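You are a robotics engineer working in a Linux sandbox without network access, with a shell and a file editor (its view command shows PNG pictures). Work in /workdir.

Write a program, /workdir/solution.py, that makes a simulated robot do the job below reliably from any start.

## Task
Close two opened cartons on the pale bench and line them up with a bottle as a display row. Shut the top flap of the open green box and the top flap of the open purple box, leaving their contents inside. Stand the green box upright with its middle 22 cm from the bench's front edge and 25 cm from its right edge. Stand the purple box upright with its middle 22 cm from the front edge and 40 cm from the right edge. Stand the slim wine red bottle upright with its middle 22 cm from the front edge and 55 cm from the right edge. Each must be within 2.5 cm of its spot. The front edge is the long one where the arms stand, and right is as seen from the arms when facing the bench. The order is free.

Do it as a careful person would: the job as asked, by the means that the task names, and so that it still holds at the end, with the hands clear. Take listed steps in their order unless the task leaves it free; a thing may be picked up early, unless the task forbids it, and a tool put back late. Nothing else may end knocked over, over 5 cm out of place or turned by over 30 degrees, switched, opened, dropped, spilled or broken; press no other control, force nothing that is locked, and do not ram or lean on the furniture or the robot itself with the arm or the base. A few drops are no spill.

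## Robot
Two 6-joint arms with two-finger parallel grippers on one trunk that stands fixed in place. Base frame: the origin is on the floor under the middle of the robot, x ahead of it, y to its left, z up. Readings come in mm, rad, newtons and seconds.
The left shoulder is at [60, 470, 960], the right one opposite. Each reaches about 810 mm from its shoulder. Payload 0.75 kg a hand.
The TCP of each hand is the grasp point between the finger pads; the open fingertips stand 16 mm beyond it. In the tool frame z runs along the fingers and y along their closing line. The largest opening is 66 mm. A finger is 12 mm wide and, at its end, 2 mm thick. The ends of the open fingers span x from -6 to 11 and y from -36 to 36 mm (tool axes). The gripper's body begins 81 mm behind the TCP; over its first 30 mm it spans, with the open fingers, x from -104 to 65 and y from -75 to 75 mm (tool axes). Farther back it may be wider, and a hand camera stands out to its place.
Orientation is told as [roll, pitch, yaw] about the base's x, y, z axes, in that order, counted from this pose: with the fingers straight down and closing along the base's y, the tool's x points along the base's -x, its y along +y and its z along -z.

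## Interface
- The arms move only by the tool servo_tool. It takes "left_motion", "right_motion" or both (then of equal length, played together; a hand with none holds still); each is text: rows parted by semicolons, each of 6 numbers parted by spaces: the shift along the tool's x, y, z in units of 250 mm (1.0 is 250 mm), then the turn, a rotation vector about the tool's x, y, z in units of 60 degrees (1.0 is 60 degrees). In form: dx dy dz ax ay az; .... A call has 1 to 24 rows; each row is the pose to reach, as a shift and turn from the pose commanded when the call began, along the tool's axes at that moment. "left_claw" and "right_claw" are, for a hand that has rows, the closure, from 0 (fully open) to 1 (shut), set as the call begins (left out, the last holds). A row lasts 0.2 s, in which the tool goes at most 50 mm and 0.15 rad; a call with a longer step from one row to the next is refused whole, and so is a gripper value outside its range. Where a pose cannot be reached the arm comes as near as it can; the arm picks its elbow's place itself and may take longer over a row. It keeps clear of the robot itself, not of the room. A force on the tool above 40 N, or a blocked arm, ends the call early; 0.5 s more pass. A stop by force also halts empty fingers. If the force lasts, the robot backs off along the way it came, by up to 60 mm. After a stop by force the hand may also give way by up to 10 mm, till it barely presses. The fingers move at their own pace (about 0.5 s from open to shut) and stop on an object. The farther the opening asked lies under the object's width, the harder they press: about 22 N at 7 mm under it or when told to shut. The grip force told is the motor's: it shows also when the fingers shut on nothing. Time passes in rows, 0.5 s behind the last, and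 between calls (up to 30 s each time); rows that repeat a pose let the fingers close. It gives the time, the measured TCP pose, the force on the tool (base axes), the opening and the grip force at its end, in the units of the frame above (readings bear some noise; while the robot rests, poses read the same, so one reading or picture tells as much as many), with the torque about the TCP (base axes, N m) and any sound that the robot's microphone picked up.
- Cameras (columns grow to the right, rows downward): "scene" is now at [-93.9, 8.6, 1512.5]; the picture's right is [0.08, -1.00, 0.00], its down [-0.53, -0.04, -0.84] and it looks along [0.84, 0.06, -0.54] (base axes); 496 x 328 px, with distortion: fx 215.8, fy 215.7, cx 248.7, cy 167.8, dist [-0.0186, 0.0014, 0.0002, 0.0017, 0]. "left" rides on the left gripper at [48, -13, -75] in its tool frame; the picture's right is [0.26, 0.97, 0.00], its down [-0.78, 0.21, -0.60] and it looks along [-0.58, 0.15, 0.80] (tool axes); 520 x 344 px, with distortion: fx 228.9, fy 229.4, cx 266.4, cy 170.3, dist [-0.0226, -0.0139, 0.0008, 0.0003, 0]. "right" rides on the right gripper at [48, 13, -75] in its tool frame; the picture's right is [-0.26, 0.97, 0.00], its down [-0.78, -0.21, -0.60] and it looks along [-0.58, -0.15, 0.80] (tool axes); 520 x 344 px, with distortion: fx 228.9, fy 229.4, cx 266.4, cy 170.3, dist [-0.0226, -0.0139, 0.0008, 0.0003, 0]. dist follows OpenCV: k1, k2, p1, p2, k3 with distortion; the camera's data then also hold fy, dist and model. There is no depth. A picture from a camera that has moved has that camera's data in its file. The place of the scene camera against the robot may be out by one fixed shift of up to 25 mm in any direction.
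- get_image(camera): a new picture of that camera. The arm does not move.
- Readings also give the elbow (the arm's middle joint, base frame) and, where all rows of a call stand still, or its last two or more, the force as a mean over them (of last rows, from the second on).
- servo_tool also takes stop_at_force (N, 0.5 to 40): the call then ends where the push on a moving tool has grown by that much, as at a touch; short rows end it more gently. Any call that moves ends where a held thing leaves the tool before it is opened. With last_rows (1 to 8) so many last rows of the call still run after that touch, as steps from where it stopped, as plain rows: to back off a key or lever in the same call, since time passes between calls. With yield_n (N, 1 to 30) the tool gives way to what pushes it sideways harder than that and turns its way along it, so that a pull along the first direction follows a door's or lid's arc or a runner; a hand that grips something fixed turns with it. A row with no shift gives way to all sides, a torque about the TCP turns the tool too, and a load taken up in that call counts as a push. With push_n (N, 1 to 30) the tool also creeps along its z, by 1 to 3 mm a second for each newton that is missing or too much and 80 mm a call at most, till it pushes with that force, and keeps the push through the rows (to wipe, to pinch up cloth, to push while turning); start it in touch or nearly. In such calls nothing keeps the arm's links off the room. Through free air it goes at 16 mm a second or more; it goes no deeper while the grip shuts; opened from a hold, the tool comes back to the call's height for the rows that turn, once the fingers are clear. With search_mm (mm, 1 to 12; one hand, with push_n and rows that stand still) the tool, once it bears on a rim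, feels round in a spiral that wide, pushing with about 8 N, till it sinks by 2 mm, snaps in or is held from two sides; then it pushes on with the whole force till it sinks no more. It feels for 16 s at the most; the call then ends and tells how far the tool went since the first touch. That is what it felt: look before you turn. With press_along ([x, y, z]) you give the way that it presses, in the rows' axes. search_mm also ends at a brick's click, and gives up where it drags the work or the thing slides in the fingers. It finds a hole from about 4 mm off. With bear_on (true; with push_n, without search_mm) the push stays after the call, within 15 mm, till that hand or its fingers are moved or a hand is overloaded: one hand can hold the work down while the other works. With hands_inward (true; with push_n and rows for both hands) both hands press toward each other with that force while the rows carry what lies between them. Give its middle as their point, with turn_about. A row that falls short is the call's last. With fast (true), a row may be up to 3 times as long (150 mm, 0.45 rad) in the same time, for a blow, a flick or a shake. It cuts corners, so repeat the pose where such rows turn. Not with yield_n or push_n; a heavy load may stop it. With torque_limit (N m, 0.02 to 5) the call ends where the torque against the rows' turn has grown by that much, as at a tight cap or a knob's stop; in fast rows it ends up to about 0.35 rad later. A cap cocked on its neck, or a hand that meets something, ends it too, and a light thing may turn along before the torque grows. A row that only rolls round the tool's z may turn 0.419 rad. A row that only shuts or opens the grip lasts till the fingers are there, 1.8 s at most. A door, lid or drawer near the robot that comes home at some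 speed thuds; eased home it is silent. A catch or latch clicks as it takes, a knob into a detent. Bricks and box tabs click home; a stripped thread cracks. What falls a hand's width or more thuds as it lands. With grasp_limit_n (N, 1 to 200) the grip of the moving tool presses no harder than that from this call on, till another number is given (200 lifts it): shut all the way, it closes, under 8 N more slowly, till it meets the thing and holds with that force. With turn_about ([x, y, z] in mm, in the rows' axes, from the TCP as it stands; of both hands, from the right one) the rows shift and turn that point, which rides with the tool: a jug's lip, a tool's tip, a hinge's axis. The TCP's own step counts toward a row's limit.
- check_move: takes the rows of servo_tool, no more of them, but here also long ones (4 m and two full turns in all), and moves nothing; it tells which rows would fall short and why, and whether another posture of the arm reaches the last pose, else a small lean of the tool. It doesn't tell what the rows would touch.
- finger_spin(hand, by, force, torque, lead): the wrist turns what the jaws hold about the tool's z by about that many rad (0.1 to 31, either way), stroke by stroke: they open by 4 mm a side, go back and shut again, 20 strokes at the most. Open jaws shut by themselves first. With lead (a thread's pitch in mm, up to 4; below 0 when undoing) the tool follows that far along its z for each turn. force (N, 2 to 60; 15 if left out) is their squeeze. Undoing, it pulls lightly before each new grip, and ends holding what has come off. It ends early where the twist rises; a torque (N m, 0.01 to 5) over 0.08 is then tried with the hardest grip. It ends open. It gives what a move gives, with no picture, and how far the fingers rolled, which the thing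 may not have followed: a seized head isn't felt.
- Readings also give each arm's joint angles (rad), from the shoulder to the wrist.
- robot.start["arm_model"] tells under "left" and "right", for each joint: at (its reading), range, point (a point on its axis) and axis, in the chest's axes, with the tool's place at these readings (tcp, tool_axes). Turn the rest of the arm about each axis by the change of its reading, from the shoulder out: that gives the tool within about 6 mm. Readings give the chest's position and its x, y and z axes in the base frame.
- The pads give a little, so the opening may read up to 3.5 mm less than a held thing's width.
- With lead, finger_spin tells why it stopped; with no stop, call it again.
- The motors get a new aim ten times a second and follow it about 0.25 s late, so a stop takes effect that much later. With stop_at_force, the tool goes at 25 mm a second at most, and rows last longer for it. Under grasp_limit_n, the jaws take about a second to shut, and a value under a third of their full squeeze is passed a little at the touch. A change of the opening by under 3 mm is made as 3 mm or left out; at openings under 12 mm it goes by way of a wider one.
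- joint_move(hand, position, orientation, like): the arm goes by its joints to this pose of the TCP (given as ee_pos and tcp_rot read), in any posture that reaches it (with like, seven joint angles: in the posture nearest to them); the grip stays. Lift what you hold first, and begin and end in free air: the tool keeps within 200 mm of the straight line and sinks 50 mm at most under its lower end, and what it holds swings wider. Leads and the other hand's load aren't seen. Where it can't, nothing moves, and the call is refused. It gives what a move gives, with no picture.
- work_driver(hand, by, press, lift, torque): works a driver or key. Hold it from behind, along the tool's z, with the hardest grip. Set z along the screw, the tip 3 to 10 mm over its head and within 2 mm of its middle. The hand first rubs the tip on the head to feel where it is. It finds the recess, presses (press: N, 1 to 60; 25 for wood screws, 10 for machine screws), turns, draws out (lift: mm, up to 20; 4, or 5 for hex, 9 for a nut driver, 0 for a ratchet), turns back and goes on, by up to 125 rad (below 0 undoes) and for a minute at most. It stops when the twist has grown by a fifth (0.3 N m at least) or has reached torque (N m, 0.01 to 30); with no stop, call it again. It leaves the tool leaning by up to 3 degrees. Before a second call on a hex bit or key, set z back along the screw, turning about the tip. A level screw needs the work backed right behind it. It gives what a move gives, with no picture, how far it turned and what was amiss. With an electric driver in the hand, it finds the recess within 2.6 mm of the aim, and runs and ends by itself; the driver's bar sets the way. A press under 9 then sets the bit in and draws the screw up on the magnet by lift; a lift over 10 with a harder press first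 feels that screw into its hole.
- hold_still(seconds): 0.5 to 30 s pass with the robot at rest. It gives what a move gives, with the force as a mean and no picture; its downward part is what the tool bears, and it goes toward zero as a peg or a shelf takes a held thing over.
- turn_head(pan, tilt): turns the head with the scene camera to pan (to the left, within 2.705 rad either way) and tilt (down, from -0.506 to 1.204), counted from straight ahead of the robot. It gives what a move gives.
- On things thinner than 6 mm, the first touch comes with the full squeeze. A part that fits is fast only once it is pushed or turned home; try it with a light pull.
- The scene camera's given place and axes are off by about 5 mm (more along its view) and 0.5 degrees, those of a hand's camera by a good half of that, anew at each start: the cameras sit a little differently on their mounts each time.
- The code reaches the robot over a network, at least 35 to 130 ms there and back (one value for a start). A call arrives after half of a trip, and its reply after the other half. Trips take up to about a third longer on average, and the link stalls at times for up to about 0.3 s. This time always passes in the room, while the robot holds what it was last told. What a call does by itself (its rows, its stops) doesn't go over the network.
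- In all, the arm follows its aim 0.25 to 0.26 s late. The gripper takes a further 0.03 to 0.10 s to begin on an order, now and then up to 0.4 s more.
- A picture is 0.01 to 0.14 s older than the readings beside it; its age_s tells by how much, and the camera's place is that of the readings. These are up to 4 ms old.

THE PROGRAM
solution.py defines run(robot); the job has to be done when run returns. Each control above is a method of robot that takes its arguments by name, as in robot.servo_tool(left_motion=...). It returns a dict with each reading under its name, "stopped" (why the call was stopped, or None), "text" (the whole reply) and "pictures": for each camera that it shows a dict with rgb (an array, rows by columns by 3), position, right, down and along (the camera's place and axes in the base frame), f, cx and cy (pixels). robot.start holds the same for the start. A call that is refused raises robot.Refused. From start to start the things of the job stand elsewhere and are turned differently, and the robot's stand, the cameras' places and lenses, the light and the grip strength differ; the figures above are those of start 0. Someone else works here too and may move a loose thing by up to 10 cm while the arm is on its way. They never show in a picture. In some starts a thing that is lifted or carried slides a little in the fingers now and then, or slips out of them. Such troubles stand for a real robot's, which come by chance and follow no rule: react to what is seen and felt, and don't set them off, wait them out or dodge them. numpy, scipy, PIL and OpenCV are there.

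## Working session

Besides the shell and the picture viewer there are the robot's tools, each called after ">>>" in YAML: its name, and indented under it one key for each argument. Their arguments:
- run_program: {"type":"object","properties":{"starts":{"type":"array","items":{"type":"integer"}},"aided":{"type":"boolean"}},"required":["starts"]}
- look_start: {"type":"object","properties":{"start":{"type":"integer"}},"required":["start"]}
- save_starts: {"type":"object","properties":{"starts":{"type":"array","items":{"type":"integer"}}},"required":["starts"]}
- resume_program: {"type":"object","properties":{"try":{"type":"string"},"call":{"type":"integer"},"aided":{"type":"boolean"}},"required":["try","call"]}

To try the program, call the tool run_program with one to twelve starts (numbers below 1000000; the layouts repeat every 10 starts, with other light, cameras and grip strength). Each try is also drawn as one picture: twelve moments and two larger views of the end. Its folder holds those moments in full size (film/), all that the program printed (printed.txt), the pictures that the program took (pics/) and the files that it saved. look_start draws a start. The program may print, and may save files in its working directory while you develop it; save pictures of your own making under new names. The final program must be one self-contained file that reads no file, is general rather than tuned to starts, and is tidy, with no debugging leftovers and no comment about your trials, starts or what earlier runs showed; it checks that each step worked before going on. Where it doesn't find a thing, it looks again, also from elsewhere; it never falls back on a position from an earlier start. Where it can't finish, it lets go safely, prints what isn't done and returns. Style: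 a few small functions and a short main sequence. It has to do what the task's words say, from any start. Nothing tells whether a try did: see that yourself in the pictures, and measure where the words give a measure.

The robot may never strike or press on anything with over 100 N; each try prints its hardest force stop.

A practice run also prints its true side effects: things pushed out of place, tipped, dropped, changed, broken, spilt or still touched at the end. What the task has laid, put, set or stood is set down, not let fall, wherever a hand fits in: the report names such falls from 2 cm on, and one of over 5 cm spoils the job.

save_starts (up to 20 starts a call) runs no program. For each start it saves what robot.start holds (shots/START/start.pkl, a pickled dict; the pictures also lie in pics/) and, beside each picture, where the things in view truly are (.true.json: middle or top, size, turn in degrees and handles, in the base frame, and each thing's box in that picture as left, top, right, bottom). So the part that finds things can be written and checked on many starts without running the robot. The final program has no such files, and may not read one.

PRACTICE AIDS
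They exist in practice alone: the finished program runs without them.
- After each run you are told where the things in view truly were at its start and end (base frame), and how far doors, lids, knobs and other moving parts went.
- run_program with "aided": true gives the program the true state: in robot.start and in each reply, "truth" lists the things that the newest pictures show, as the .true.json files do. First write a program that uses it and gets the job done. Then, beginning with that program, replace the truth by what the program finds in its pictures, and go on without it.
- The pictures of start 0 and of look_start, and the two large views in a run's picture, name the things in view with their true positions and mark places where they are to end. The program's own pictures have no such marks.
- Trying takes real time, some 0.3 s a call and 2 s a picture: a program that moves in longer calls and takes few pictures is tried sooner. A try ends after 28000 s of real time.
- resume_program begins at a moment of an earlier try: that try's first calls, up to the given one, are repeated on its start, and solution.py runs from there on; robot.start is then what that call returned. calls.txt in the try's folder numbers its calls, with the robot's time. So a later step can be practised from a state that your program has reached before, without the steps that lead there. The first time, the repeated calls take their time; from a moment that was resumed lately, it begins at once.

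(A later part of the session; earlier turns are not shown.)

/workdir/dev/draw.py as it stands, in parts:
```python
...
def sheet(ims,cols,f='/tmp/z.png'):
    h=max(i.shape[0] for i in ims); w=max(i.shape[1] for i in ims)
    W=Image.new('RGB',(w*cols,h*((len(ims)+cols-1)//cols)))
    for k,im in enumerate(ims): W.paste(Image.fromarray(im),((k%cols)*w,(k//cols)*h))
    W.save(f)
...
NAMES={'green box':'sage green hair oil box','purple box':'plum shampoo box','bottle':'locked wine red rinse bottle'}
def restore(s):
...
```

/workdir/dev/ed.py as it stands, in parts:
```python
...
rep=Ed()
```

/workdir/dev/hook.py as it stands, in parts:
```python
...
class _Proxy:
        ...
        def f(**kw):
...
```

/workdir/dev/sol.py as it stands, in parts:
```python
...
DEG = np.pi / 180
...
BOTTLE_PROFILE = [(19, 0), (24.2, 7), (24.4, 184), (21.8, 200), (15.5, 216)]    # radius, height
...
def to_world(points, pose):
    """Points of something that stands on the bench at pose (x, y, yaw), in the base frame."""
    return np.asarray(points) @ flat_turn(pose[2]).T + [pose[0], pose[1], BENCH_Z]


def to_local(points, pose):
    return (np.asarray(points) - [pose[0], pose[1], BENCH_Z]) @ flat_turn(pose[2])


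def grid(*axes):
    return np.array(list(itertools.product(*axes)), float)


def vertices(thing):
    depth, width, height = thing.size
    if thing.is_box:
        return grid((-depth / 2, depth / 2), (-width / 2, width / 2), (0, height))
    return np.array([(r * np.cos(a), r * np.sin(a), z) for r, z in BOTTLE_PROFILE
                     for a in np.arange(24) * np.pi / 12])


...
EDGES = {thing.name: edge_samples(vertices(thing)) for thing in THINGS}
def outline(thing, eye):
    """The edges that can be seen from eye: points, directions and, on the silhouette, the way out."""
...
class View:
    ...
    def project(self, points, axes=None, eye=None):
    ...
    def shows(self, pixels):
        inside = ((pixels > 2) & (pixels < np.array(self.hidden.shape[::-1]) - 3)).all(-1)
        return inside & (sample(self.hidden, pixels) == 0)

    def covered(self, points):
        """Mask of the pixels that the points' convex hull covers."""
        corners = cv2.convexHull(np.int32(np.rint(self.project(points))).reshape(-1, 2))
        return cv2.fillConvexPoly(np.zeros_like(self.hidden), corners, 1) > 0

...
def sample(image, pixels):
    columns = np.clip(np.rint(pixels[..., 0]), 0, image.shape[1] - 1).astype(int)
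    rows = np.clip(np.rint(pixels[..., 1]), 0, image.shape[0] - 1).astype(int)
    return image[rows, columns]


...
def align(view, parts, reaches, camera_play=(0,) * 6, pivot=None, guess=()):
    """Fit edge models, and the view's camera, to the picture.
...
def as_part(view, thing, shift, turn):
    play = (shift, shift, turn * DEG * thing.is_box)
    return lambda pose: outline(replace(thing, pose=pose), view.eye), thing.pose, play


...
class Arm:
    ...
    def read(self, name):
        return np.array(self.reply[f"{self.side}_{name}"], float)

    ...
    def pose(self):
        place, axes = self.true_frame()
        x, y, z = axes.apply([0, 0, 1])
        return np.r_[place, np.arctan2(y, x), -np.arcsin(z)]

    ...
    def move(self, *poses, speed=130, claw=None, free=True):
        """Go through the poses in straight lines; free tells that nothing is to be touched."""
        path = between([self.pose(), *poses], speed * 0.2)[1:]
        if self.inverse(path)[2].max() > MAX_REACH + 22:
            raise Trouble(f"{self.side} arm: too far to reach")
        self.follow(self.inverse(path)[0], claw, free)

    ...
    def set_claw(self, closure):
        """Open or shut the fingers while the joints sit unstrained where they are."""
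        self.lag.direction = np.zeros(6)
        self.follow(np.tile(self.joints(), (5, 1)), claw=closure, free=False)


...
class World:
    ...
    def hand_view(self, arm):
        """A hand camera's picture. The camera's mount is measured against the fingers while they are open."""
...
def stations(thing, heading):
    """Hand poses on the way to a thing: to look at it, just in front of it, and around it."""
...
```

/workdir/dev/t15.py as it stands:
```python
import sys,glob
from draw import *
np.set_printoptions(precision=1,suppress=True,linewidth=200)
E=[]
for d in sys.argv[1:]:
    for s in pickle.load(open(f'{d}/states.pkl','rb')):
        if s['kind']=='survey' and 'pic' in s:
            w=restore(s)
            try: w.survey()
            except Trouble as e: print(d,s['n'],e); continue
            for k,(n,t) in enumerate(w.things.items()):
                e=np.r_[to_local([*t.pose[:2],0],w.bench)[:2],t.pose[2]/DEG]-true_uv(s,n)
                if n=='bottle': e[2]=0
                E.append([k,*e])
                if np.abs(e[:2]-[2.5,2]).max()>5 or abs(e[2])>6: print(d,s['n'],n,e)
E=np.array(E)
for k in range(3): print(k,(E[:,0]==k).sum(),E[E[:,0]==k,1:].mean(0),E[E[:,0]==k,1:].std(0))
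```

View /tmp/z.png

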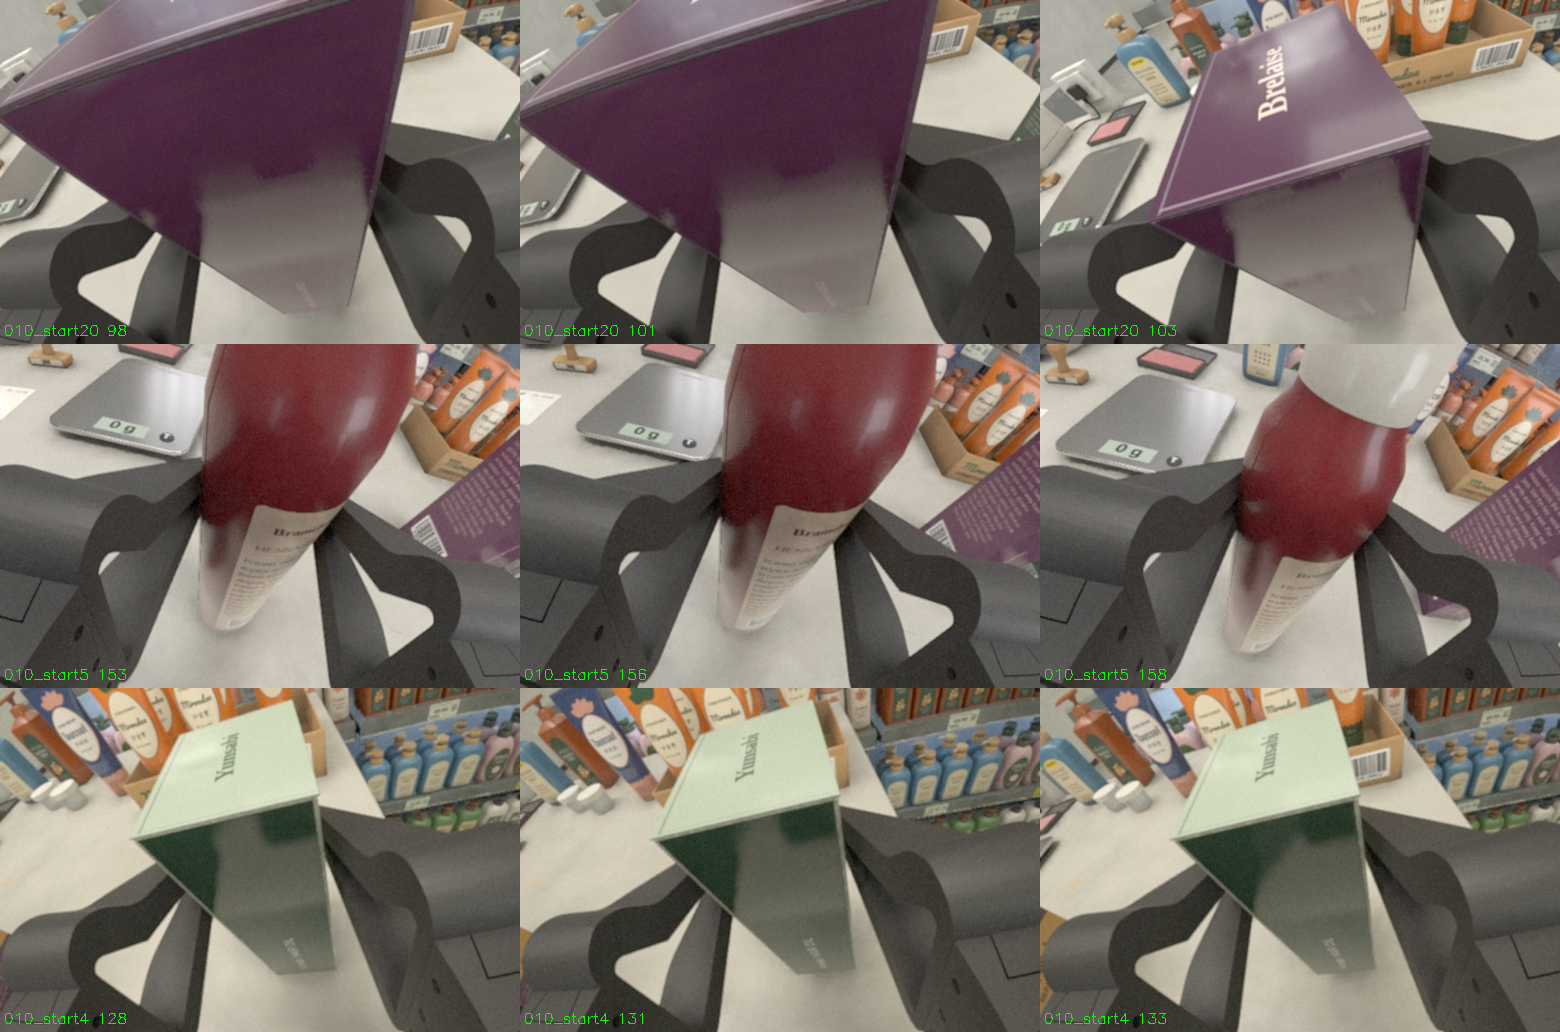

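```bash
cd /workdir/dev && export OMP_NUM_THREADS=1 && cat > t19.py <<'EOF'
import sys,glob
from draw import *
np.set_printoptions(precision=2,suppress=True,linewidth=200)
R={}
for d in sys.argv[1:]:
    ref=None
    for s in pickle.load(open(f'{d}/states.pkl','rb')):
        if s['kind']=='sight': ref=None; name=s['args'][1]
        if s['kind']=='hand_view' and 'pic' in s:
            w=restore(s); arm=[x for x in w.arms if x.side==s['args'][0]][0]; v=w.hand_view(arm)
            t=s['truth'][NAMES[name]]; rel=t['foot_top_z'][0]-arm.read('ee_pos')[2]
            im=cv2.GaussianBlur(np.float32(v.lens['rgb']),(0,0),1.5)
            if ref is None:
                th=w.things[name]; c=to_world(vertices(th),th.pose)
                top=c.copy(); top[:,2]=np.maximum(top[:,2],top[:,2].max()-15)
                m1=v.covered(c)&~v.covered(c-[0,0,15]); m2=v.covered(top)
                ref=(im,rel,v)
            else:
                dd=np.abs(np.log((im+20)/(ref[0]+20))).max(2)
                L=np.log((im+20)/(ref[0]+20)); ch=np.ptp(L,axis=2)
                R.setdefault(name,[]).append((ref[1]-rel,t.get('tilt',0),(dd[m1]>.2).mean(),(dd[m2]>.2).mean(),(ch[m1]>.12).mean(),((dd>.3)|(ch>.12))[m1].mean(),m1.sum(),d[8:],s['n']))
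for k,v in R.items():
    print(k,len(v)); v.sort(key=lambda x:-x[5])
    for x in v[:10]: print('   ',np.array(x[:7]),x[7:])
    print('  min mask',min(x[6] for x in v))
EOF
python3 t19.py ../runs/010*
```

```text
bottle 36
    [  25.      4.      0.95    0.99    0.92    0.96 5492.  ] ('010_start5', 158)
    [  25.2     4.      0.94    0.99    0.93    0.96 5492.  ] ('010_start5', 160)
    [  25.4     4.      0.92    0.99    0.92    0.95 5492.  ] ('010_start5', 162)
    [  -2.9     0.      0.33    0.21    0.39    0.39 6764.  ] ('010_start22', 60)
    [  -2.2     1.      0.36    0.3     0.33    0.34 4833.  ] ('010_start1', 60)
    [  -2.3     1.      0.26    0.2     0.33    0.33 6780.  ] ('010_start2', 61)
    [  -2.5     1.      0.3     0.19    0.3     0.3  6469.  ] ('010_start3', 60)
    [  -1.6     1.      0.32    0.18    0.26    0.28 5272.  ] ('010_start21', 60)
    [   0.4     1.      0.28    0.17    0.24    0.25 5447.  ] ('010_start4', 167)
    [   0.9     1.      0.23    0.16    0.23    0.24 5447.  ] ('010_start4', 165)
  min mask 4833
purple box 113
    [   23.2      3.       0.93     0.97     0.97     0.99 20260.  ] ('010_start20', 105)
    [   23.5      3.       0.92     0.96     0.97     0.99 20260.  ] ('010_start20', 103)
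    [    9.3      2.       0.92     0.92     0.84     0.92 23038.  ] ('010_start21', 93)
    [    8.3      1.       0.93     0.92     0.8      0.92 23038.  ] ('010_start21', 91)
    [    9.       1.       0.92     0.93     0.79     0.91 23038.  ] ('010_start21', 89)
    [    7.9      3.       0.88     0.82     0.7      0.87 21214.  ] ('010_start2', 94)
    [    6.2      2.       0.82     0.68     0.76     0.82 19593.  ] ('010_start1', 161)
    [    5.9      1.       0.81     0.68     0.76     0.82 19593.  ] ('010_start1', 163)
    [    6.2      1.       0.85     0.76     0.75     0.81 20654.  ] ('010_start5', 45)
    [    5.1      2.       0.77     0.66     0.73     0.8  19593.  ] ('010_start1', 165)
  min mask 16352
green box 87
    [   6.3     1.      0.75    0.67    0.25    0.58 9668.  ] ('010_start5', 74)
    [   6.3     1.      0.58    0.62    0.27    0.54 9668.  ] ('010_start5', 76)
    [   -0.2      0.       0.5      0.51     0.23     0.41 12096.  ] ('010_start21', 126)
    [    1.5      1.       0.46     0.47     0.17     0.34 11369.  ] ('010_start2', 125)
    [    1.7      1.       0.41     0.46     0.21     0.3  11369.  ] ('010_start2', 127)
    [    1.7      1.       0.35     0.39     0.14     0.23 11369.  ] ('010_start2', 123)
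    [    2.7      1.       0.26     0.27     0.11     0.2  11369.  ] ('010_start2', 121)
    [   -1.6      1.       0.28     0.25     0.14     0.18 12096.  ] ('010_start21', 124)
    [    2.7      2.       0.21     0.23     0.09     0.16 11369.  ] ('010_start2', 117)
    [    2.4      3.       0.17     0.25     0.14     0.16 10354.  ] ('010_start4', 43)
  min mask 8772
```

```bash
cd /workdir/dev && export OMP_NUM_THREADS=1 && cat > t20.py <<'EOF'
import sys,glob
from draw import *
for d in sys.argv[1:]:
    ref=None; line=d[8:]
    for s in pickle.load(open(f'{d}/states.pkl','rb')):
        if s['kind']=='sight': ref=None; name=s['args'][1]
        if s['kind']=='hand_view' and 'pic' in s:
            side=s['args'][0]; r=s['arms'][side=='left'][0]
            t=s['truth'][NAMES[name]]; rel=t['foot_top_z'][0]-r[side+'_ee_pos'][2]
            if ref is None: ref=rel; line+=f" | {name[0]}{s['n']} G{r[side+'_grasp_force']:.0f}:"
            else: line+=f" {ref-rel:.0f}/{t['foot_top_z'][0]-860:.0f}"
    print(line)
EOF
python3 t20.py ../runs/010*
```

```text
010_start1 | b53 G17: 0/11 -1/16 -2/17 | p80 G14: 0/8 -0/11 -0/12 2/11 1/11 2/15 | g113 G14: 0/20 -0/18 -1/17 -1/16 -1/16 -1/16 | p146 G14: 1/6 4/5 4/6 5/9 5/10 6/10 6/11 6/11 5/14
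010_start2 | b52 G14: 0/10 0/17 -1/17 -2/16 | p81 G16: 1/7 -0/12 0/13 1/14 1/14 8/12 | g114 G16: 3/22 3/18 3/16 2/16 2/16 2/14 | p148 G16: 0/8 -0/10 0/10 0/15 -0/17 1/17 2/17 2/19 2/20
010_start20 | g35 G14: 0/14 0/13 1/12 1/12 1/13 1/13 1/14 2/13 2/12 2/15 2/15 2/15 | p98 G14: -1/9 23/0 23/0 | g124 G13: 0/16 -0/18 -0/17 -0/17 | b153 G14: 0/9 1/16 1/16 1/17
010_start21 | b53 G17: 0/10 -0/17 -2/17 | p80 G15: 1/9 3/8 2/9 9/3 8/5 9/8 | g113 G15: 0/22 0/19 -1/18 -1/17 -2/17 -0/15 | p146 G14: 1/8 0/9 1/10 1/13 1/13 2/13 2/14 2/15 1/15
010_start22 | b53 G15: -0/10 -1/16 -3/17 | p80 G15: 1/7 0/13 1/13 1/13 1/14 1/18 | g114 G14: -0/22 0/19 -1/19 -0/16 -1/16 -1/15 | p147 G14: 1/6 -0/9 -1/8 -0/12 0/14 1/15 1/16 2/18 2/21
010_start3 | b53 G16: 1/6 -0/17 -2/17 | p80 G15: 1/8 0/10 -0/11 0/11 -1/14 -1/16 | g113 G15: 0/22 0/18 0/16 -0/16 -0/14 -1/13 | p146 G14: 1/10 1/11 1/12 2/16 2/18 3/19 3/18 4/20 4/20
010_start4 | g34 G15: 0/12 1/15 1/17 2/15 3/16 4/16 4/17 5/18 7/20 8/21 9/21 | p101 G14: -0/4 -1/12 -1/15 | g128 G14: 0/15 -2/17 -3/17 -4/18 | b158 G16: -0/10 0/17 1/18 0/18
010_start5 | p34 G15: 0/6 6/4 6/6 6/6 6/6 | g65 G15: 1/24 0/20 0/17 6/10 6/8 | p114 G14: 0/9 1/10 1/11 5/11 5/11 6/11 6/13 6/14 7/13 | b153 G16: 1/12 25/-1 25/-1 25/-1
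010_start7 | b52 G17: 0/12 1/18 3/17 3/17 | p81 G14: 0/9 -0/13 0/12 0/13 0/15 -0/18 | g114 G16: 0/23 -1/21 -1/20 -0/18 -0/17 -1/18 | p147 G15: 0/9 0/10 0/11 1/15 1/17 1/17 1/20 1/20 1/20
010_start9 | g35 G13: 0/15 0/14 0/14 0/13 -1/14 -0/13 -1/12 -1/11 -2/12 -3/13 -3/12 | p96 G14: 0/6 0/14 0/16 | g123 G13: 1/15 0/19 1/19 3/19 | b152 G13: -0/9 0/17 -0/17 -0/15
```

```bash
cd /workdir/dev && export OMP_NUM_THREADS=1 && cat ed.py && cp sol.py sol_010.py && python3 - <<'EOF'
from ed import rep
rep('''    for turn in (0, -15, 15, -30, 30) if thing.is_box else (0,):
        guess = replace(thing, pose=(x, y, yaw + turn * DEG))
''','''    for shift, turn in itertools.product((0, -16, 12), (0, -15, 15, -30, 30) if thing.is_box else (0,)):
        guess = replace(thing, pose=(x + shift, y, yaw + turn * DEG))
''')
rep("lid: float = 0.0        # a box's shut lid is at least this many times as bright as its front","lid: float = 0.0        # least brightness of a box's shut lid, against its front and the bench")
rep("lid=3.8","lid=1.55"); rep("lid=1.15","lid=0.6")
rep("box.lid * face)","box.lid * np.sqrt(face))")
EOF
time python3 t15.py ../runs/010_start[1-5] ../runs/009_start[125] & python3 t15.py ../runs/010_start[9] ../runs/010_start2? ../runs/009_start[68]; wait
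cat > exp1.py <<'EOF'

_take=take
def take(world,arm,name,heading):
    _take(world,arm,name,heading)
    around=stations(world.things[name],heading)[2]
    world.hand_view(arm)
    for dz in (7,14,22,0):
        arm.loaded=False; arm.set_claw(0); arm.move(around+[0,0,dz,0,0],speed=30); arm.set_claw(1); arm.loaded=True
        world.hand_view(arm)
EOF
cat sol.py exp1.py hook.py > ../solution.py
```

```text
class Ed:
    def __init__(s,f='/workdir/dev/sol.py'): s.f=f; s.s=open(f).read()
    def __call__(s,a,b):
        assert s.s.count(a)==1,(s.s.count(a),a)
        s.s=s.s.replace(a,b); open(s.f,'w').write(s.s)
    def block(s,a,z,b):
        i=s.s.index(a); j=s.s.index(z,i+1) if z else len(s.s)
        s.s=s.s[:i]+b+s.s[j:]; open(s.f,'w').write(s.s)
rep=Ed()
0 41 [ 2.   0.9 -0.3] [1.3 1.2 1.5]
1 41 [ 2.1  1.  -0. ] [1.  1.6 0.8]
2 41 [1.4 2.7 0. ] [1.1 1.5 0. ]
0 58 [ 2.2  1.5 -1. ] [1.2 1.6 1.5]
1 58 [ 2.7  1.2 -0.5] [1.2 1.4 1.1]
2 58 [2.3 4.  0. ] [1.  1.3 0. ]
real	1m20.390s
user	1m14.575s
sys	0m5.359s
```

>>> run_program:
  starts: [24,26,28]
  aided: true

```text
start 24: the program ran to its end; ended at 350 s after 239 calls; force stops 0; side effects: none; picture: runs/011_start24/film.png
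truly, at the start (base frame, mm): locked wine red rinse bottle middle [415.0, 174.0, 987.0], turned -110.0 degrees; bench front strip top [470.0, 300.0, 860.0], turned -90.0 degrees; sage green hair oil box flap middle [517.0, 54.0, 1034.0], turned to 120.0 degrees (shut 0.0, open 160.0); plum shampoo box flap middle [497.0, -89.0, 1099.0], turned to 120.0 degrees (shut 0.0, open 160.0); plum shampoo box middle [497.0, -130.0, 966.0], turned 0.0 degrees; sage green hair oil box middle [517.0, 20.0, 936.0], turned 0.0 degrees
truly, at the end (base frame, mm): locked wine red rinse bottle middle [556.0, 94.0, 987.0], turned -111.0 degrees; bench front strip top [470.0, 300.0, 860.0], turned -90.0 degrees; sage green hair oil box flap middle [559.0, -201.0, 1012.0], turned to -0.0 degrees (shut 0.0, open 160.0); plum shampoo box flap middle [558.0, -51.0, 1073.0], turned to -0.0 degrees (shut 0.0, open 160.0); plum shampoo box middle [558.0, -49.0, 966.0], turned 0.0 degrees; sage green hair oil box middle [559.0, -199.0, 936.0], turned -2.0 degrees
truly, parts that move: sage green hair oil box flap turns from 0 (shut) to 160 (open) degrees: 120 at the start, -0 to 120.2 on the way, -0 at the end; plum shampoo box flap turns from 0 (shut) to 160 (open) degrees: 120 at the start, -0 to 120 on the way, -0 at the end; check scale tare button slides from 0 (shut) to 2 (open) mm: -0 at the start, -0 to -0 on the way, -0 at the end; hair mask flip lid turns from 0 (shut) to 150 (open) degrees: -0 at the start, -0 to -0 on the way, -0 at the end; conditioner flip lid turns from 0 (shut) to 150 (open) degrees: -0 at the start, -0 to -0 on the way, -0 at the end; conditioner flip lid turns from 0 (shut) to 150 (open) degrees: -0 at the start, -0 to -0 on the way, -0 at the end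; conditioner flip lid turns from 0 (shut) to 150 (open) degrees: -0 at the start, -0 to -0 on the way, -0 at the end; conditioner flip lid turns from 0 (shut) to 150 (open) degrees: -0 at the start, -0 to -0 on the way, -0 at the end
-----------------------------------------------------------------------------------------------------------------------------------------------------------------------------------------------------------------------------------------------------------------------------------------------------------------------------------------------------------------------------------------------------------------------------------------------------------------------------------------------------------------------------------------------------------------------------------------------------------------------------------------------------------------------------------------------------------------------------------------------------------------------------------------------------------------------------------------------------------------------------------------------------------------------------------------------------------------------------------------------------------------------------------------------------------------------------------------------------------------------------------------------------------------------------------------------------------------------------------------------------------------------------------------------------------------------------------------------------------------------------------------------------------------------------------------------------------------------------------------------------------------------------------------------------------------------------------------------------------------------------------------------------------------------------------------------------------------------------------------------------------------------------------------------------------------------------------------------------------------------------------------------------------------------------------------------------------------------------------------------------------------------------------------------------------------------------------------------------------------------------------------------------------------------------------------------------------------------------------------------------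----------------------------------------------------------------------------------------------------------------------------------------------------------------------------------------------------------------------------------------------------------------------------------------------------------------------------------------------

start 26: the program ran to its end; ended at 352 s after 238 calls; force stops 0; side effects: none; picture: runs/011_start26/film.png
truly, at the start (base frame, mm): locked wine red rinse bottle middle [376.0, 180.0, 987.0], turned 141.0 degrees; bench front strip top [370.0, 300.0, 860.0], turned -90.0 degrees; sage green hair oil box flap middle [389.0, 54.0, 1034.0], turned to 120.0 degrees (shut 0.0, open 160.0); plum shampoo box flap middle [369.0, -89.0, 1099.0], turned to 120.0 degrees (shut 0.0, open 160.0); plum shampoo box middle [369.0, -130.0, 966.0], turned 0.0 degrees; sage green hair oil box middle [389.0, 20.0, 936.0], turned 0.0 degrees; repair shampoo flask middle [369.0, -130.0, 964.0], turned 0.0 degrees; check scale tare button middle [554.0, 305.0, 879.0], slid to -0.0 (shut 0.0, open 2.0); return slip card middle [575.0, 580.0, 860.0], turned -86.0 degrees
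truly, at the end (base frame, mm): locked wine red rinse bottle middle [464.0, 99.0, 987.0], turned 119.0 degrees; bench front strip top [370.0, 300.0, 860.0], turned -90.0 degrees; sage green hair oil box flap middle [463.0, -200.0, 1012.0], turned to -0.0 degrees (shut 0.0, open 160.0); plum shampoo box flap middle [459.0, -49.0, 1073.0], turned to -0.0 degrees (shut 0.0, open 160.0); plum shampoo box middle [459.0, -47.0, 966.0], turned 0.0 degrees; sage green hair oil box middle [463.0, -198.0, 936.0], turned 0.0 degrees
truly, parts that move: sage green hair oil box flap turns from 0 (shut) to 160 (open) degrees: 120 at the start, -0 to 120 on the way, -0 at the end; plum shampoo box flap turns from 0 (shut) to 160 (open) degrees: 120 at the start, -0 to 120 on the way, -0 at the end; check scale tare button slides from 0 (shut) to 2 (open) mm: -0 at the start, -0 to -0 on the way, -0 at the end; hair mask flip lid turns from 0 (shut) to 150 (open) degrees: -0 at the start, -0 to -0 on the way, -0 at the end; copper brown shampoo bottle pump slides from 0 (shut) to 8 (open) mm: -0 at the start, -0 to -0 on the way, -0 at the end; conditioner flip lid turns from 0 (shut) to 150 (open) degrees: -0 at the start, -0 to -0 on the way, -0 at the end; conditioner flip lid turns from 0 (shut) to 150 (open) degrees: -0 at the start, -0 to -0 on the way, -0 at the end; conditioner flip lid turns from 0 (shut) to 150 (open) degrees: -0 at the start, -0 to -0 on the way, -0 at the end
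------------------------------------------------------------------------------------------------------------------------------------------------------------------------------------------------------------------------------------------------------------------------------------------------------------------------------------------------------------------------------------------------------------------------------------------------------------------------------------------------------------------------------------------------------------------------------------------------------------------------------------------------------------------------------------------------------------------------------------------------------------------------------------------------------------------------------------------------------------------------------------------------------------------------------------------------------------------------------------------------------------------------------------------------------------------------------------------------------------------------------------------------------------------------------------------------------------------------------------------------------------------------------------------------------------------------------------------------------------------------------------------------------------------------------------------------------------------------------------------------------------------------------------------------------------------------------------------------------------------------------------------------------------------------------------------------------------------------------------------------------------------------------------------------------------------------------------------------------------------------------------------------------------------------------------------------------------------------------------------------------------------------------------------------------------------------------------------------------------------------------------------------------------------------------------------------------------------------------------------------------------------------------------------------------------------------------------------------------------------------------------------------------------------------------------------------------------------------------------------------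---------------------------------------------------------------------------------------------------

start 28: the program ran to its end; ended at 350 s after 237 calls; force stops 0; side effects: none; picture: runs/011_start28/film.png
truly, at the start (base frame, mm): locked wine red rinse bottle middle [510.0, 242.0, 987.0], turned -106.0 degrees; bench front strip top [420.0, 350.0, 860.0], turned -90.0 degrees; sage green hair oil box flap middle [461.0, 104.0, 1034.0], turned to 120.0 degrees (shut 0.0, open 160.0); plum shampoo box flap middle [441.0, -39.0, 1099.0], turned to 120.0 degrees (shut 0.0, open 160.0); plum shampoo box middle [441.0, -80.0, 966.0], turned 0.0 degrees; sage green hair oil box middle [461.0, 70.0, 936.0], turned 0.0 degrees; check scale tare button middle [604.0, 355.0, 879.0], slid to -0.0 (shut 0.0, open 2.0)
truly, at the end (base frame, mm): locked wine red rinse bottle middle [505.0, 143.0, 987.0], turned -105.0 degrees; bench front strip top [420.0, 350.0, 860.0], turned -90.0 degrees; sage green hair oil box flap middle [509.0, -152.0, 1012.0], turned to -0.0 degrees (shut 0.0, open 160.0); plum shampoo box flap middle [508.0, 0.0, 1073.0], turned to -0.0 degrees (shut 0.0, open 160.0); plum shampoo box middle [508.0, 2.0, 966.0], turned 0.0 degrees; sage green hair oil box middle [509.0, -151.0, 936.0], turned -4.0 degrees
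truly, parts that move: sage green hair oil box flap turns from 0 (shut) to 160 (open) degrees: 120 at the start, -0 to 120 on the way, -0 at the end; plum shampoo box flap turns from 0 (shut) to 160 (open) degrees: 120 at the start, -0 to 120 on the way, -0 at the end; check scale tare button slides from 0 (shut) to 2 (open) mm: -0 at the start, -0 to -0 on the way, -0 at the end; hair mask flip lid turns from 0 (shut) to 150 (open) degrees: -0 at the start, -0 to -0 on the way, -0 at the end; conditioner flip lid turns from 0 (shut) to 150 (open) degrees: -0 at the start, -0 to -0 on the way, -0 at the end; slate blue tester bottle pump slides from 0 (shut) to 8 (open) mm: -0 at the start, -0 to -0 on the way, -0 at the end; copper brown shampoo bottle pump slides from 0 (shut) to 8 (open) mm: -0 at the start, -0 to -0 on the way, -0 at the end
-----------------------------------------------------------------------------------------------------------------------------------------------------------------------------------------------------------------------------------------------------------------------------------------------------------------------------------------------------------------------------------------------------------------------------------------------------------------------------------------------------------------------------------------------------------------------------------------------------------------------------------------------------------------------------------------------------------------------------------------------------------------------------------------------------------------------------------------------------------------------------------------------------------------------------------------------------------------------------------------------------------------------------------------------------------------------------------------------------------------------------------------------------------------------------------------------------------------------------------------------------------------------------------------------------------------------------------------------------------------------------------------------------------------------------------------------------------------------------------------------------------------------------------------------------------------------------------------------------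----------------------------------------------------------------------------------------------------------------------------------------------------------------------------------------------------------------------------------------------------------------------------------------------------------------------------------------------------------------------------------------------------------------------------------------------------------------------------------------------------------------------------------------------------------------------------------------------------------------------------------------------------------------------------------------------------------------------------------------------------------------------------------------------------------------------------------------------------------------------------------------------------------------------------------------------------------------------------------------------
```

```bash
cd /workdir/dev && export OMP_NUM_THREADS=1 && python3 summ.py ../runs/011* | cut -c1-200; (python3 harvest.py ../runs/011_start24 ../runs/011_start26 & python3 harvest.py ../runs/011_start28; wait) && cat > t21.py <<'EOF'
import sys,glob
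from draw import *
R=[]
for d in sys.argv[1:]:
    ref=None
    for s in pickle.load(open(f'{d}/states.pkl','rb')):
        if s['kind']=='sight': ref=None; name=s['args'][1]
        if s['kind']=='hand_view' and 'pic' in s:
            w=restore(s); arm=[x for x in w.arms if x.side==s['args'][0]][0]; v=w.hand_view(arm)
            t=s['truth'][NAMES[name]]; rel=t['foot_top_z'][0]-arm.read('ee_pos')[2]
            if ref is None: ref=(v,rel,w.things[name],arm.pose())
            else: R.append(dict(d=d[8:],n=s['n'],thing=ref[2],hand=ref[3],before=ref[0],now=v,slide=ref[1]-rel,tilt=t.get('tilt',0)))
pickle.dump(R,open('slides.pkl','wb'))
EOF
python3 t21.py ../runs/010* ../runs/011*
cat > t22.py <<'EOF'
from draw import *
np.set_printoptions(precision=2,suppress=True,linewidth=200)
R=pickle.load(open('slides.pkl','rb'))
def slid_by(before, now, thing):
    corners = vertices(thing)
    rim = EDGES[thing.name][0]
    depth,width,height=thing.size
    span=np.linspace(-0.42,0.42,15)
    if thing.is_box:
        skin=np.vstack([grid(span*depth,span*width,[height]),grid([-depth/2],span*width,height-np.arange(1,30,2))])
    else:
        skin=np.array([(r*np.cos(a),r*np.sin(a),z) for z in range(120,216,4) for r in [np.interp(z,*np.transpose(BOTTLE_PROFILE)[::-1])] for a in np.arctan2(*to_local(before.eye,thing.pose)[1::-1])+span*2.2])
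    points=to_world(skin,thing.pose)
    points=points[before.shows(before.project(points))]
    def col(v,p): return np.log(sample(cv2.GaussianBlur(np.float32(v.lens['rgb']),(0,0),1.5),v.project(p))+20)
    ref=col(before,points)
    img=np.log(cv2.GaussianBlur(np.float32(now.lens['rgb']),(0,0),1.5)+20)
    S=np.arange(-4,37,2)
    cost=[np.abs(sample(img,before.project(points-[0,0,s]))-ref).mean() for s in S]
    return S[np.argmin(cost)],min(cost),cost[2]
out={}
for r in R:
    e=slid_by(r['before'],r['now'],r['thing'])
    out.setdefault((r['thing'].name,r['thing'].is_open),[]).append((e[0]-r['slide'],r['slide'],*e,r['d'],r['n']))
for k,v in out.items():
    v.sort(); print(k,len(v),np.std([x[0] for x in v]))
    for x in v[:3]+v[-3:]: print('   ',np.array(x[:5]),x[5:])
    print('   big',[(round(x[1]),int(x[2])) for x in v if x[1]>5])
EOF
python3 t22.py
```

```text
../runs/011_start24 rps rgc rgs rpc rgc lbc maxerr [ 4.  4. 11.  1.  1.] F 31 miss [ 5.  8. 10. 22.] {'p': 0.89, 'g': 0.78, 'b': 0.76} z 17.0 OK
../runs/011_start26 lgs rps lbc rpc rgc rpc maxerr [ 4.  4. 23.  1.  3.] F 23 miss [2. 3. 6. 8.] {'g': 0.83, 'p': 0.9, 'b': 0.62} z 17.0 OK
../runs/011_start28 lgs rps rpc rgc rpc lbc maxerr [ 3.  2. 15.  1.  2.] F 29 miss [ 2.  3.  8. 20.] {'g': 0.72, 'p': 0.9, 'b': 0.7} z 16.0 OK
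../runs/011_start28 77
../runs/011_start24 77
../runs/011_start26 78
('bottle', False) 62 4.098931677266793
    [-16.3   20.3    4.     0.2    0.24] ('011_start28', 215)
    [-15.6   21.6    6.     0.25   0.27] ('011_start24', 215)
    [-11.8   21.8   10.     0.21   0.28] ('011_start26', 64)
    [ 2.3  -2.3   0.    0.08  0.08] ('010_start2', 61)
    [ 2.5  -2.5   0.    0.09  0.09] ('010_start3', 60)
    [ 2.9  -2.9   0.    0.11  0.11] ('010_start22', 60)
   big [(20, 4), (22, 6), (22, 10), (13, 2), (14, 4), (25, 16), (25, 16), (25, 16), (13, 6), (7, 4)]
('purple box', False) 169 1.5519028213338337
    [-6.5  12.5   6.    0.19  0.3 ] ('011_start28', 61)
    [-5.4  19.4  14.    0.28  0.46] ('011_start28', 65)
    [-3.8   3.8   0.    0.15  0.15] ('010_start3', 165)
    [ 2.9  -0.9   2.    0.26  0.27] ('010_start3', 93)
    [ 3.    9.   12.    0.35  0.54] ('010_start21', 89)
    [ 3.7   8.3  12.    0.43  0.58] ('010_start21', 91)
   big [(12, 6), (19, 14), (7, 4), (19, 16), (19, 16), (19, 16), (19, 16), (19, 16), (20, 18), (6, 4), (6, 4), (6, 4), (20, 18), (6, 4), (6, 4), (6, 4), (6, 4), (12, 10), (23, 22), (21, 20), (5, 4), (23, 22), (5, 4), (5, 4), (7, 6), (19, 18), (13, 12), (7, 6), (12, 12), (14, 14), (8, 8), (6, 8), (6, 8), (6, 8), (6, 8), (9, 12), (9, 12), (8, 12)]
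('green box', False) 77 2.0068645897347936
    [-7.3  29.3  22.    0.21  0.63] ('011_start26', 168)
    [-5.9  27.9  22.    0.23  0.61] ('011_start26', 166)
    [-5.4  29.4  24.    0.22  0.64] ('011_start26', 170)
    [ 3.9  -1.9   2.    0.14  0.15] ('011_start24', 180)
    [ 4.5  -4.5   0.    0.16  0.16] ('010_start4', 137)
    [ 5.9  -3.9   2.    0.15  0.16] ('011_start24', 182)
   big [(29, 22), (28, 22), (29, 24), (30, 26), (30, 26), (6, 4), (20, 18), (13, 12), (15, 14), (19, 18), (6, 6), (22, 22), (14, 14)]
('green box', True) 55 2.8620053075012475
    [-9.7  13.7   4.    0.24  0.3 ] ('011_start24', 74)
    [-9.1   9.1   0.    0.18  0.18] ('010_start4', 57)
    [-8.5   8.5   0.    0.15  0.15] ('010_start4', 55)
    [ 2.2  -2.2   0.    0.09  0.09] ('010_start9', 54)
    [ 2.9  -2.9   0.    0.16  0.16] ('010_start9', 56)
    [ 3.4  -3.4   0.    0.23  0.23] ('010_start9', 58)
   big [(14, 4), (9, 0), (8, 0), (12, 4), (12, 4), (7, 0), (10, 4), (5, 0), (9, 4), (8, 4), (18, 14), (8, 4), (7, 4), (7, 4), (9, 6), (6, 4), (6, 4), (6, 6), (6, 6)]
```

```bash
cd /workdir/dev && export OMP_NUM_THREADS=1 && cat > t23.py <<'EOF'
from draw import *
R=pickle.load(open('slides.pkl','rb'))
ims=[]
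for key in [('011_start28',215),('011_start24',215),('011_start24',74)]:
    r=[r for r in R if (r['d'],r['n'])==key][0]; v=r['before']; t=r['thing']
    for k,x in enumerate((v,r['now'])):
        im=np.ascontiguousarray(np.uint8(255*(x.lens['rgb']/255.)**.7))
        P=to_world(outline(t,v.eye)[0],t.pose)-[0,0,k*r['slide']]
        for p in v.project(P): cv2.circle(im,(int(p[0]),int(p[1])),2,(255,255,0),-1)
        ims.append(im)
sheet(ims,2)
EOF
python3 t23.py
```

```text
(no output)
```

View /tmp/z.png

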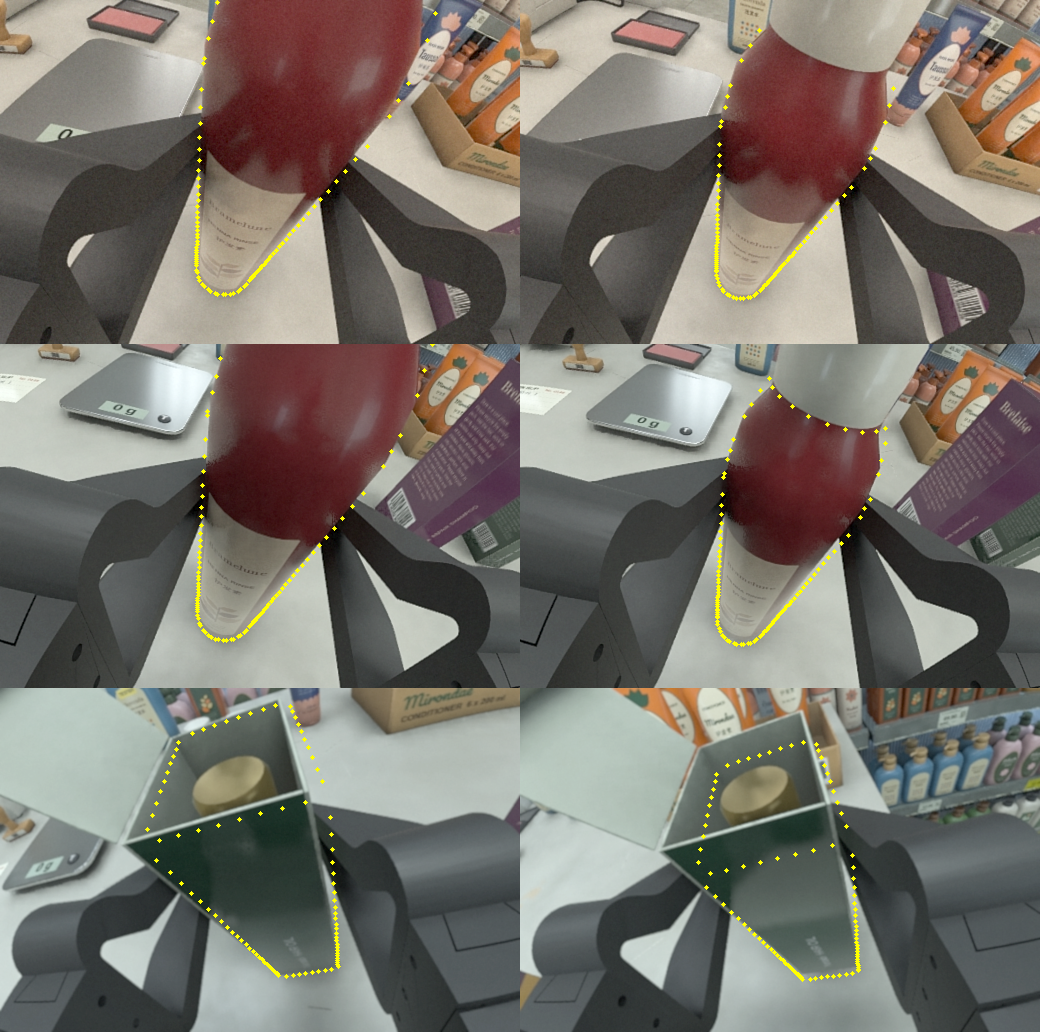

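```bash
cd /workdir/dev && export OMP_NUM_THREADS=1 && sed -i "s/rel=t\['foot_top_z'\]\[0\]-arm.read('ee_pos')\[2\]/rel=t['foot_top_z'][0]-arm.pose()[2]/" t21.py && python3 t21.py ../runs/010* ../runs/011* && cat > t22.py <<'EOF'
from draw import *
np.set_printoptions(precision=2,suppress=True,linewidth=200)
R=pickle.load(open('slides.pkl','rb'))
def slid_by(before, now, thing,P,low,pen):
    depth,width,height=thing.size
    span=np.linspace(-0.4,0.4,15)
    skin=np.vstack([grid(span*depth,span*width,[height]),grid([-depth/2],span*width,np.arange(thing.grip+low,height,2))])
    points=to_world(skin,thing.pose)
    points=points[before.shows(before.project(points))]
    a,b=(np.log(cv2.GaussianBlur(np.float32(v.lens['rgb']),(0,0),1.5)+20) for v in(before,now))
    S=np.arange(0,37,2)
    cost=[(np.abs(sample(b,before.project(points-[0,0,s]))-sample(a,before.project(points)))**P).mean()+pen*s for s in S]
    return S[np.argmin(cost)],min(cost),cost[0]
for P,low,pen in[(2,15,0),(2,25,0),(2,25,.001),(3,20,0.0005)]:
  out={}; print('==',P,low,pen)
  for r in R:
    h=r['hand']; t=r['thing']; k=4*t.is_box
    e=slid_by(r['before'],r['now'],replace(t,pose=(h[0]+k*np.cos(h[3]),h[1]+k*np.sin(h[3]),h[3])),P,low,pen)
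    out.setdefault((r['thing'].name,r['thing'].is_open),[]).append((e[0]-r['slide'],r['slide'],*e,r['d'],r['n']))
  for k,v in out.items():
    v.sort(); print(k,len(v),'err',round(v[0][0]),round(v[-1][0]),'max small',max(x[2] for x in v if x[1]<8),'big',sorted((round(x[1]),int(x[2])) for x in v if x[1]>10))
EOF
python3 t22.py
```

```text
== 2 15 0
('bottle', False) 62 err -20 1 max small 2 big [(13, 0), (13, 0), (15, 2), (21, 2), (22, 2), (22, 2), (23, 8), (24, 4), (24, 6)]
('purple box', False) 169 err -5 32 max small 32 big [(12, 10), (13, 10), (13, 12), (13, 12), (15, 14), (18, 14), (18, 18), (18, 18), (19, 14), (19, 16), (19, 16), (20, 16), (20, 18), (21, 18), (21, 22), (23, 22), (23, 22)]
('green box', False) 77 err -7 3 max small 6 big [(14, 12), (14, 14), (15, 12), (19, 18), (21, 18), (23, 22), (28, 22), (29, 22), (29, 22), (29, 26), (29, 28)]
('green box', True) 55 err -4 4 max small 6 big [(17, 14)]
== 2 25 0
('bottle', False) 62 err -20 2 max small 2 big [(13, 0), (13, 2), (15, 2), (21, 2), (22, 2), (22, 2), (23, 8), (24, 4), (24, 6)]
('purple box', False) 169 err -4 4 max small 12 big [(12, 10), (13, 10), (13, 12), (13, 12), (15, 14), (18, 16), (18, 18), (18, 18), (19, 16), (19, 16), (19, 18), (20, 16), (20, 18), (21, 18), (21, 22), (23, 22), (23, 22)]
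('green box', False) 77 err -7 5 max small 6 big [(14, 12), (14, 14), (15, 14), (19, 18), (21, 18), (23, 22), (28, 22), (29, 22), (29, 22), (29, 24), (29, 28)]
('green box', True) 55 err -4 4 max small 6 big [(17, 14)]
== 2 25 0.001
('bottle', False) 62 err -20 2 max small 2 big [(13, 0), (13, 2), (15, 0), (21, 2), (22, 2), (22, 2), (23, 6), (24, 4), (24, 6)]
('purple box', False) 169 err -4 4 max small 12 big [(12, 10), (13, 10), (13, 12), (13, 12), (15, 14), (18, 16), (18, 18), (18, 18), (19, 16), (19, 16), (19, 16), (20, 16), (20, 18), (21, 18), (21, 22), (23, 22), (23, 22)]
('green box', False) 77 err -7 5 max small 6 big [(14, 12), (14, 14), (15, 14), (19, 18), (21, 18), (23, 22), (28, 22), (29, 22), (29, 22), (29, 24), (29, 26)]
('green box', True) 55 err -4 4 max small 6 big [(17, 14)]
== 3 20 0.0005
('bottle', False) 62 err -20 1 max small 2 big [(13, 2), (13, 2), (15, 2), (21, 2), (22, 2), (22, 2), (23, 4), (24, 4), (24, 4)]
('purple box', False) 169 err -3 4 max small 12 big [(12, 10), (13, 12), (13, 12), (13, 12), (15, 14), (18, 18), (18, 18), (18, 18), (19, 16), (19, 16), (19, 18), (20, 18), (20, 20), (21, 18), (21, 22), (23, 24), (23, 24)]
('green box', False) 77 err -7 3 max small 6 big [(14, 12), (14, 14), (15, 14), (19, 18), (21, 18), (23, 22), (28, 22), (29, 22), (29, 22), (29, 24), (29, 28)]
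('green box', True) 55 err -4 5 max small 6 big [(17, 16)]
```

```bash
cd /workdir/dev && export OMP_NUM_THREADS=1 && cat > t24.py <<'EOF'
from draw import *
import time
np.set_printoptions(precision=2,suppress=True,linewidth=200)
R=pickle.load(open('slides.pkl','rb'))
def band(before, now, thing,a0,a1):
    corners = to_world(vertices(thing), thing.pose)
    band = before.covered(corners - [0,0,a0]) & ~before.covered(corners - [0,0,a1])
    a,b=(np.log(cv2.GaussianBlur(np.float32(v.lens['rgb']),(0,0),1.5)[band]+20) for v in(before,now))
    return np.median(np.abs(a-b).max(1)+2*np.ptp(a-b,axis=1))
def fit(before,now,thing,hand):
    fits=[]; axes,eye=before.axes,before.eye
    for g in(0,1,2,3):
        now.axes,now.eye=axes,eye
        _,(m,)=align(now,[as_part(now,thing,0,0)],(25,18,12,8,5,3),(4,2,9,DEG,2*DEG,2*DEG),hand[:3],(0,0,g))
        turn=now.axes@axes.T
        fits.append((m,(now.eye+turn@(hand[:3]-eye)-hand[:3])[2]))
    return max(fits)
def show(f):
  out={}
  for r in R:
    h=r['hand']; t=r['thing']; k=4*t.is_box
    e=f(r['before'],r['now'],replace(t,pose=(h[0]+k*np.cos(h[3]),h[1]+k*np.sin(h[3]),h[3])),h)
    out.setdefault((r['thing'].name,r['thing'].is_open),[]).append((r['slide'],e))
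  for k,v in out.items():
    print(k,'max tiny',round(max(x[1] for x in v if x[0]<3),2),'small',np.sort([x[1] for x in v if x[0]<8])[-4:],'big',' '.join(f'{x[0]:.0f}:{x[1]:.1f}' for x in sorted(v) if x[0]>10))
for a in[(8,15),(10,14)]:
    print(a); show(lambda b,n,t,h:band(b,n,t,*a))
t=time.time(); show(lambda *a:fit(*a)[1]); print((time.time()-t)/len(R))
EOF
python3 t24.py
```

```text
(8, 15)
('bottle', False) max tiny 0.44 small [0.35 0.36 0.44 0.76] big 13:2.3 13:2.3 15:2.0 21:2.1 22:2.2 22:2.6 23:2.1 24:2.2 24:2.3
('purple box', False) max tiny 0.55 small [0.75 1.09 1.22 1.26] big 12:1.6 13:1.4 13:1.1 13:1.5 15:1.9 18:1.9 18:2.1 18:2.1 19:1.7 19:1.9 19:1.9 20:1.5 20:2.2 21:2.0 21:2.2 23:2.1 23:2.1
('green box', False) max tiny 0.19 small [0.17 0.18 0.19 0.19] big 14:2.0 14:0.2 15:0.5 19:0.4 21:0.6 23:2.2 28:0.6 29:0.5 29:0.5 29:1.2 29:0.7
('green box', True) max tiny 0.21 small [0.16 0.21 0.22 0.25] big 17:0.9
(10, 14)
('bottle', False) max tiny 0.49 small [0.31 0.33 0.49 0.6 ] big 13:2.3 13:2.3 15:2.1 21:2.2 22:2.3 22:2.5 23:2.2 24:2.2 24:2.3
('purple box', False) max tiny 0.57 small [0.75 1.05 1.06 1.07] big 12:1.6 13:1.4 13:1.1 13:1.3 15:2.0 18:1.9 18:2.0 18:2.1 19:1.8 19:1.9 19:1.9 20:1.5 20:2.2 21:2.1 21:2.1 23:2.1 23:2.1
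('green box', False) max tiny 0.19 small [0.17 0.18 0.19 0.19] big 14:2.0 14:0.2 15:0.6 19:0.4 21:0.6 23:2.2 28:0.5 29:0.5 29:0.5 29:1.3 29:0.7
('green box', True) max tiny 0.2 small [0.15 0.2  0.21 0.24] big 17:0.9
('bottle', False) max tiny 6.15 small [1.58 5.17 6.09 6.15] big 13:-2.2 13:12.3 15:14.0 21:7.2 22:21.9 22:20.7 23:2.2 24:8.2 24:19.4
('purple box', False) max tiny 5.24 small [ 8.09  8.8   9.36 12.31] big 12:13.0 13:11.2 13:-0.3 13:0.3 15:0.2 18:19.3 18:19.1 18:19.2 19:19.3 19:0.2 19:20.3 20:19.1 20:19.4 21:21.8 21:-0.1 23:-1.3 23:21.9
('green box', False) max tiny 4.26 small [3.54 4.26 6.   7.62] big 14:14.3 14:12.0 15:13.0 19:17.4 21:19.8 23:23.7 28:26.1 29:27.6 29:25.9 29:26.2 29:27.8
('green box', True) max tiny 3.83 small [3.83 5.73 7.13 7.13] big 17:16.4
0.13640365915850175
```

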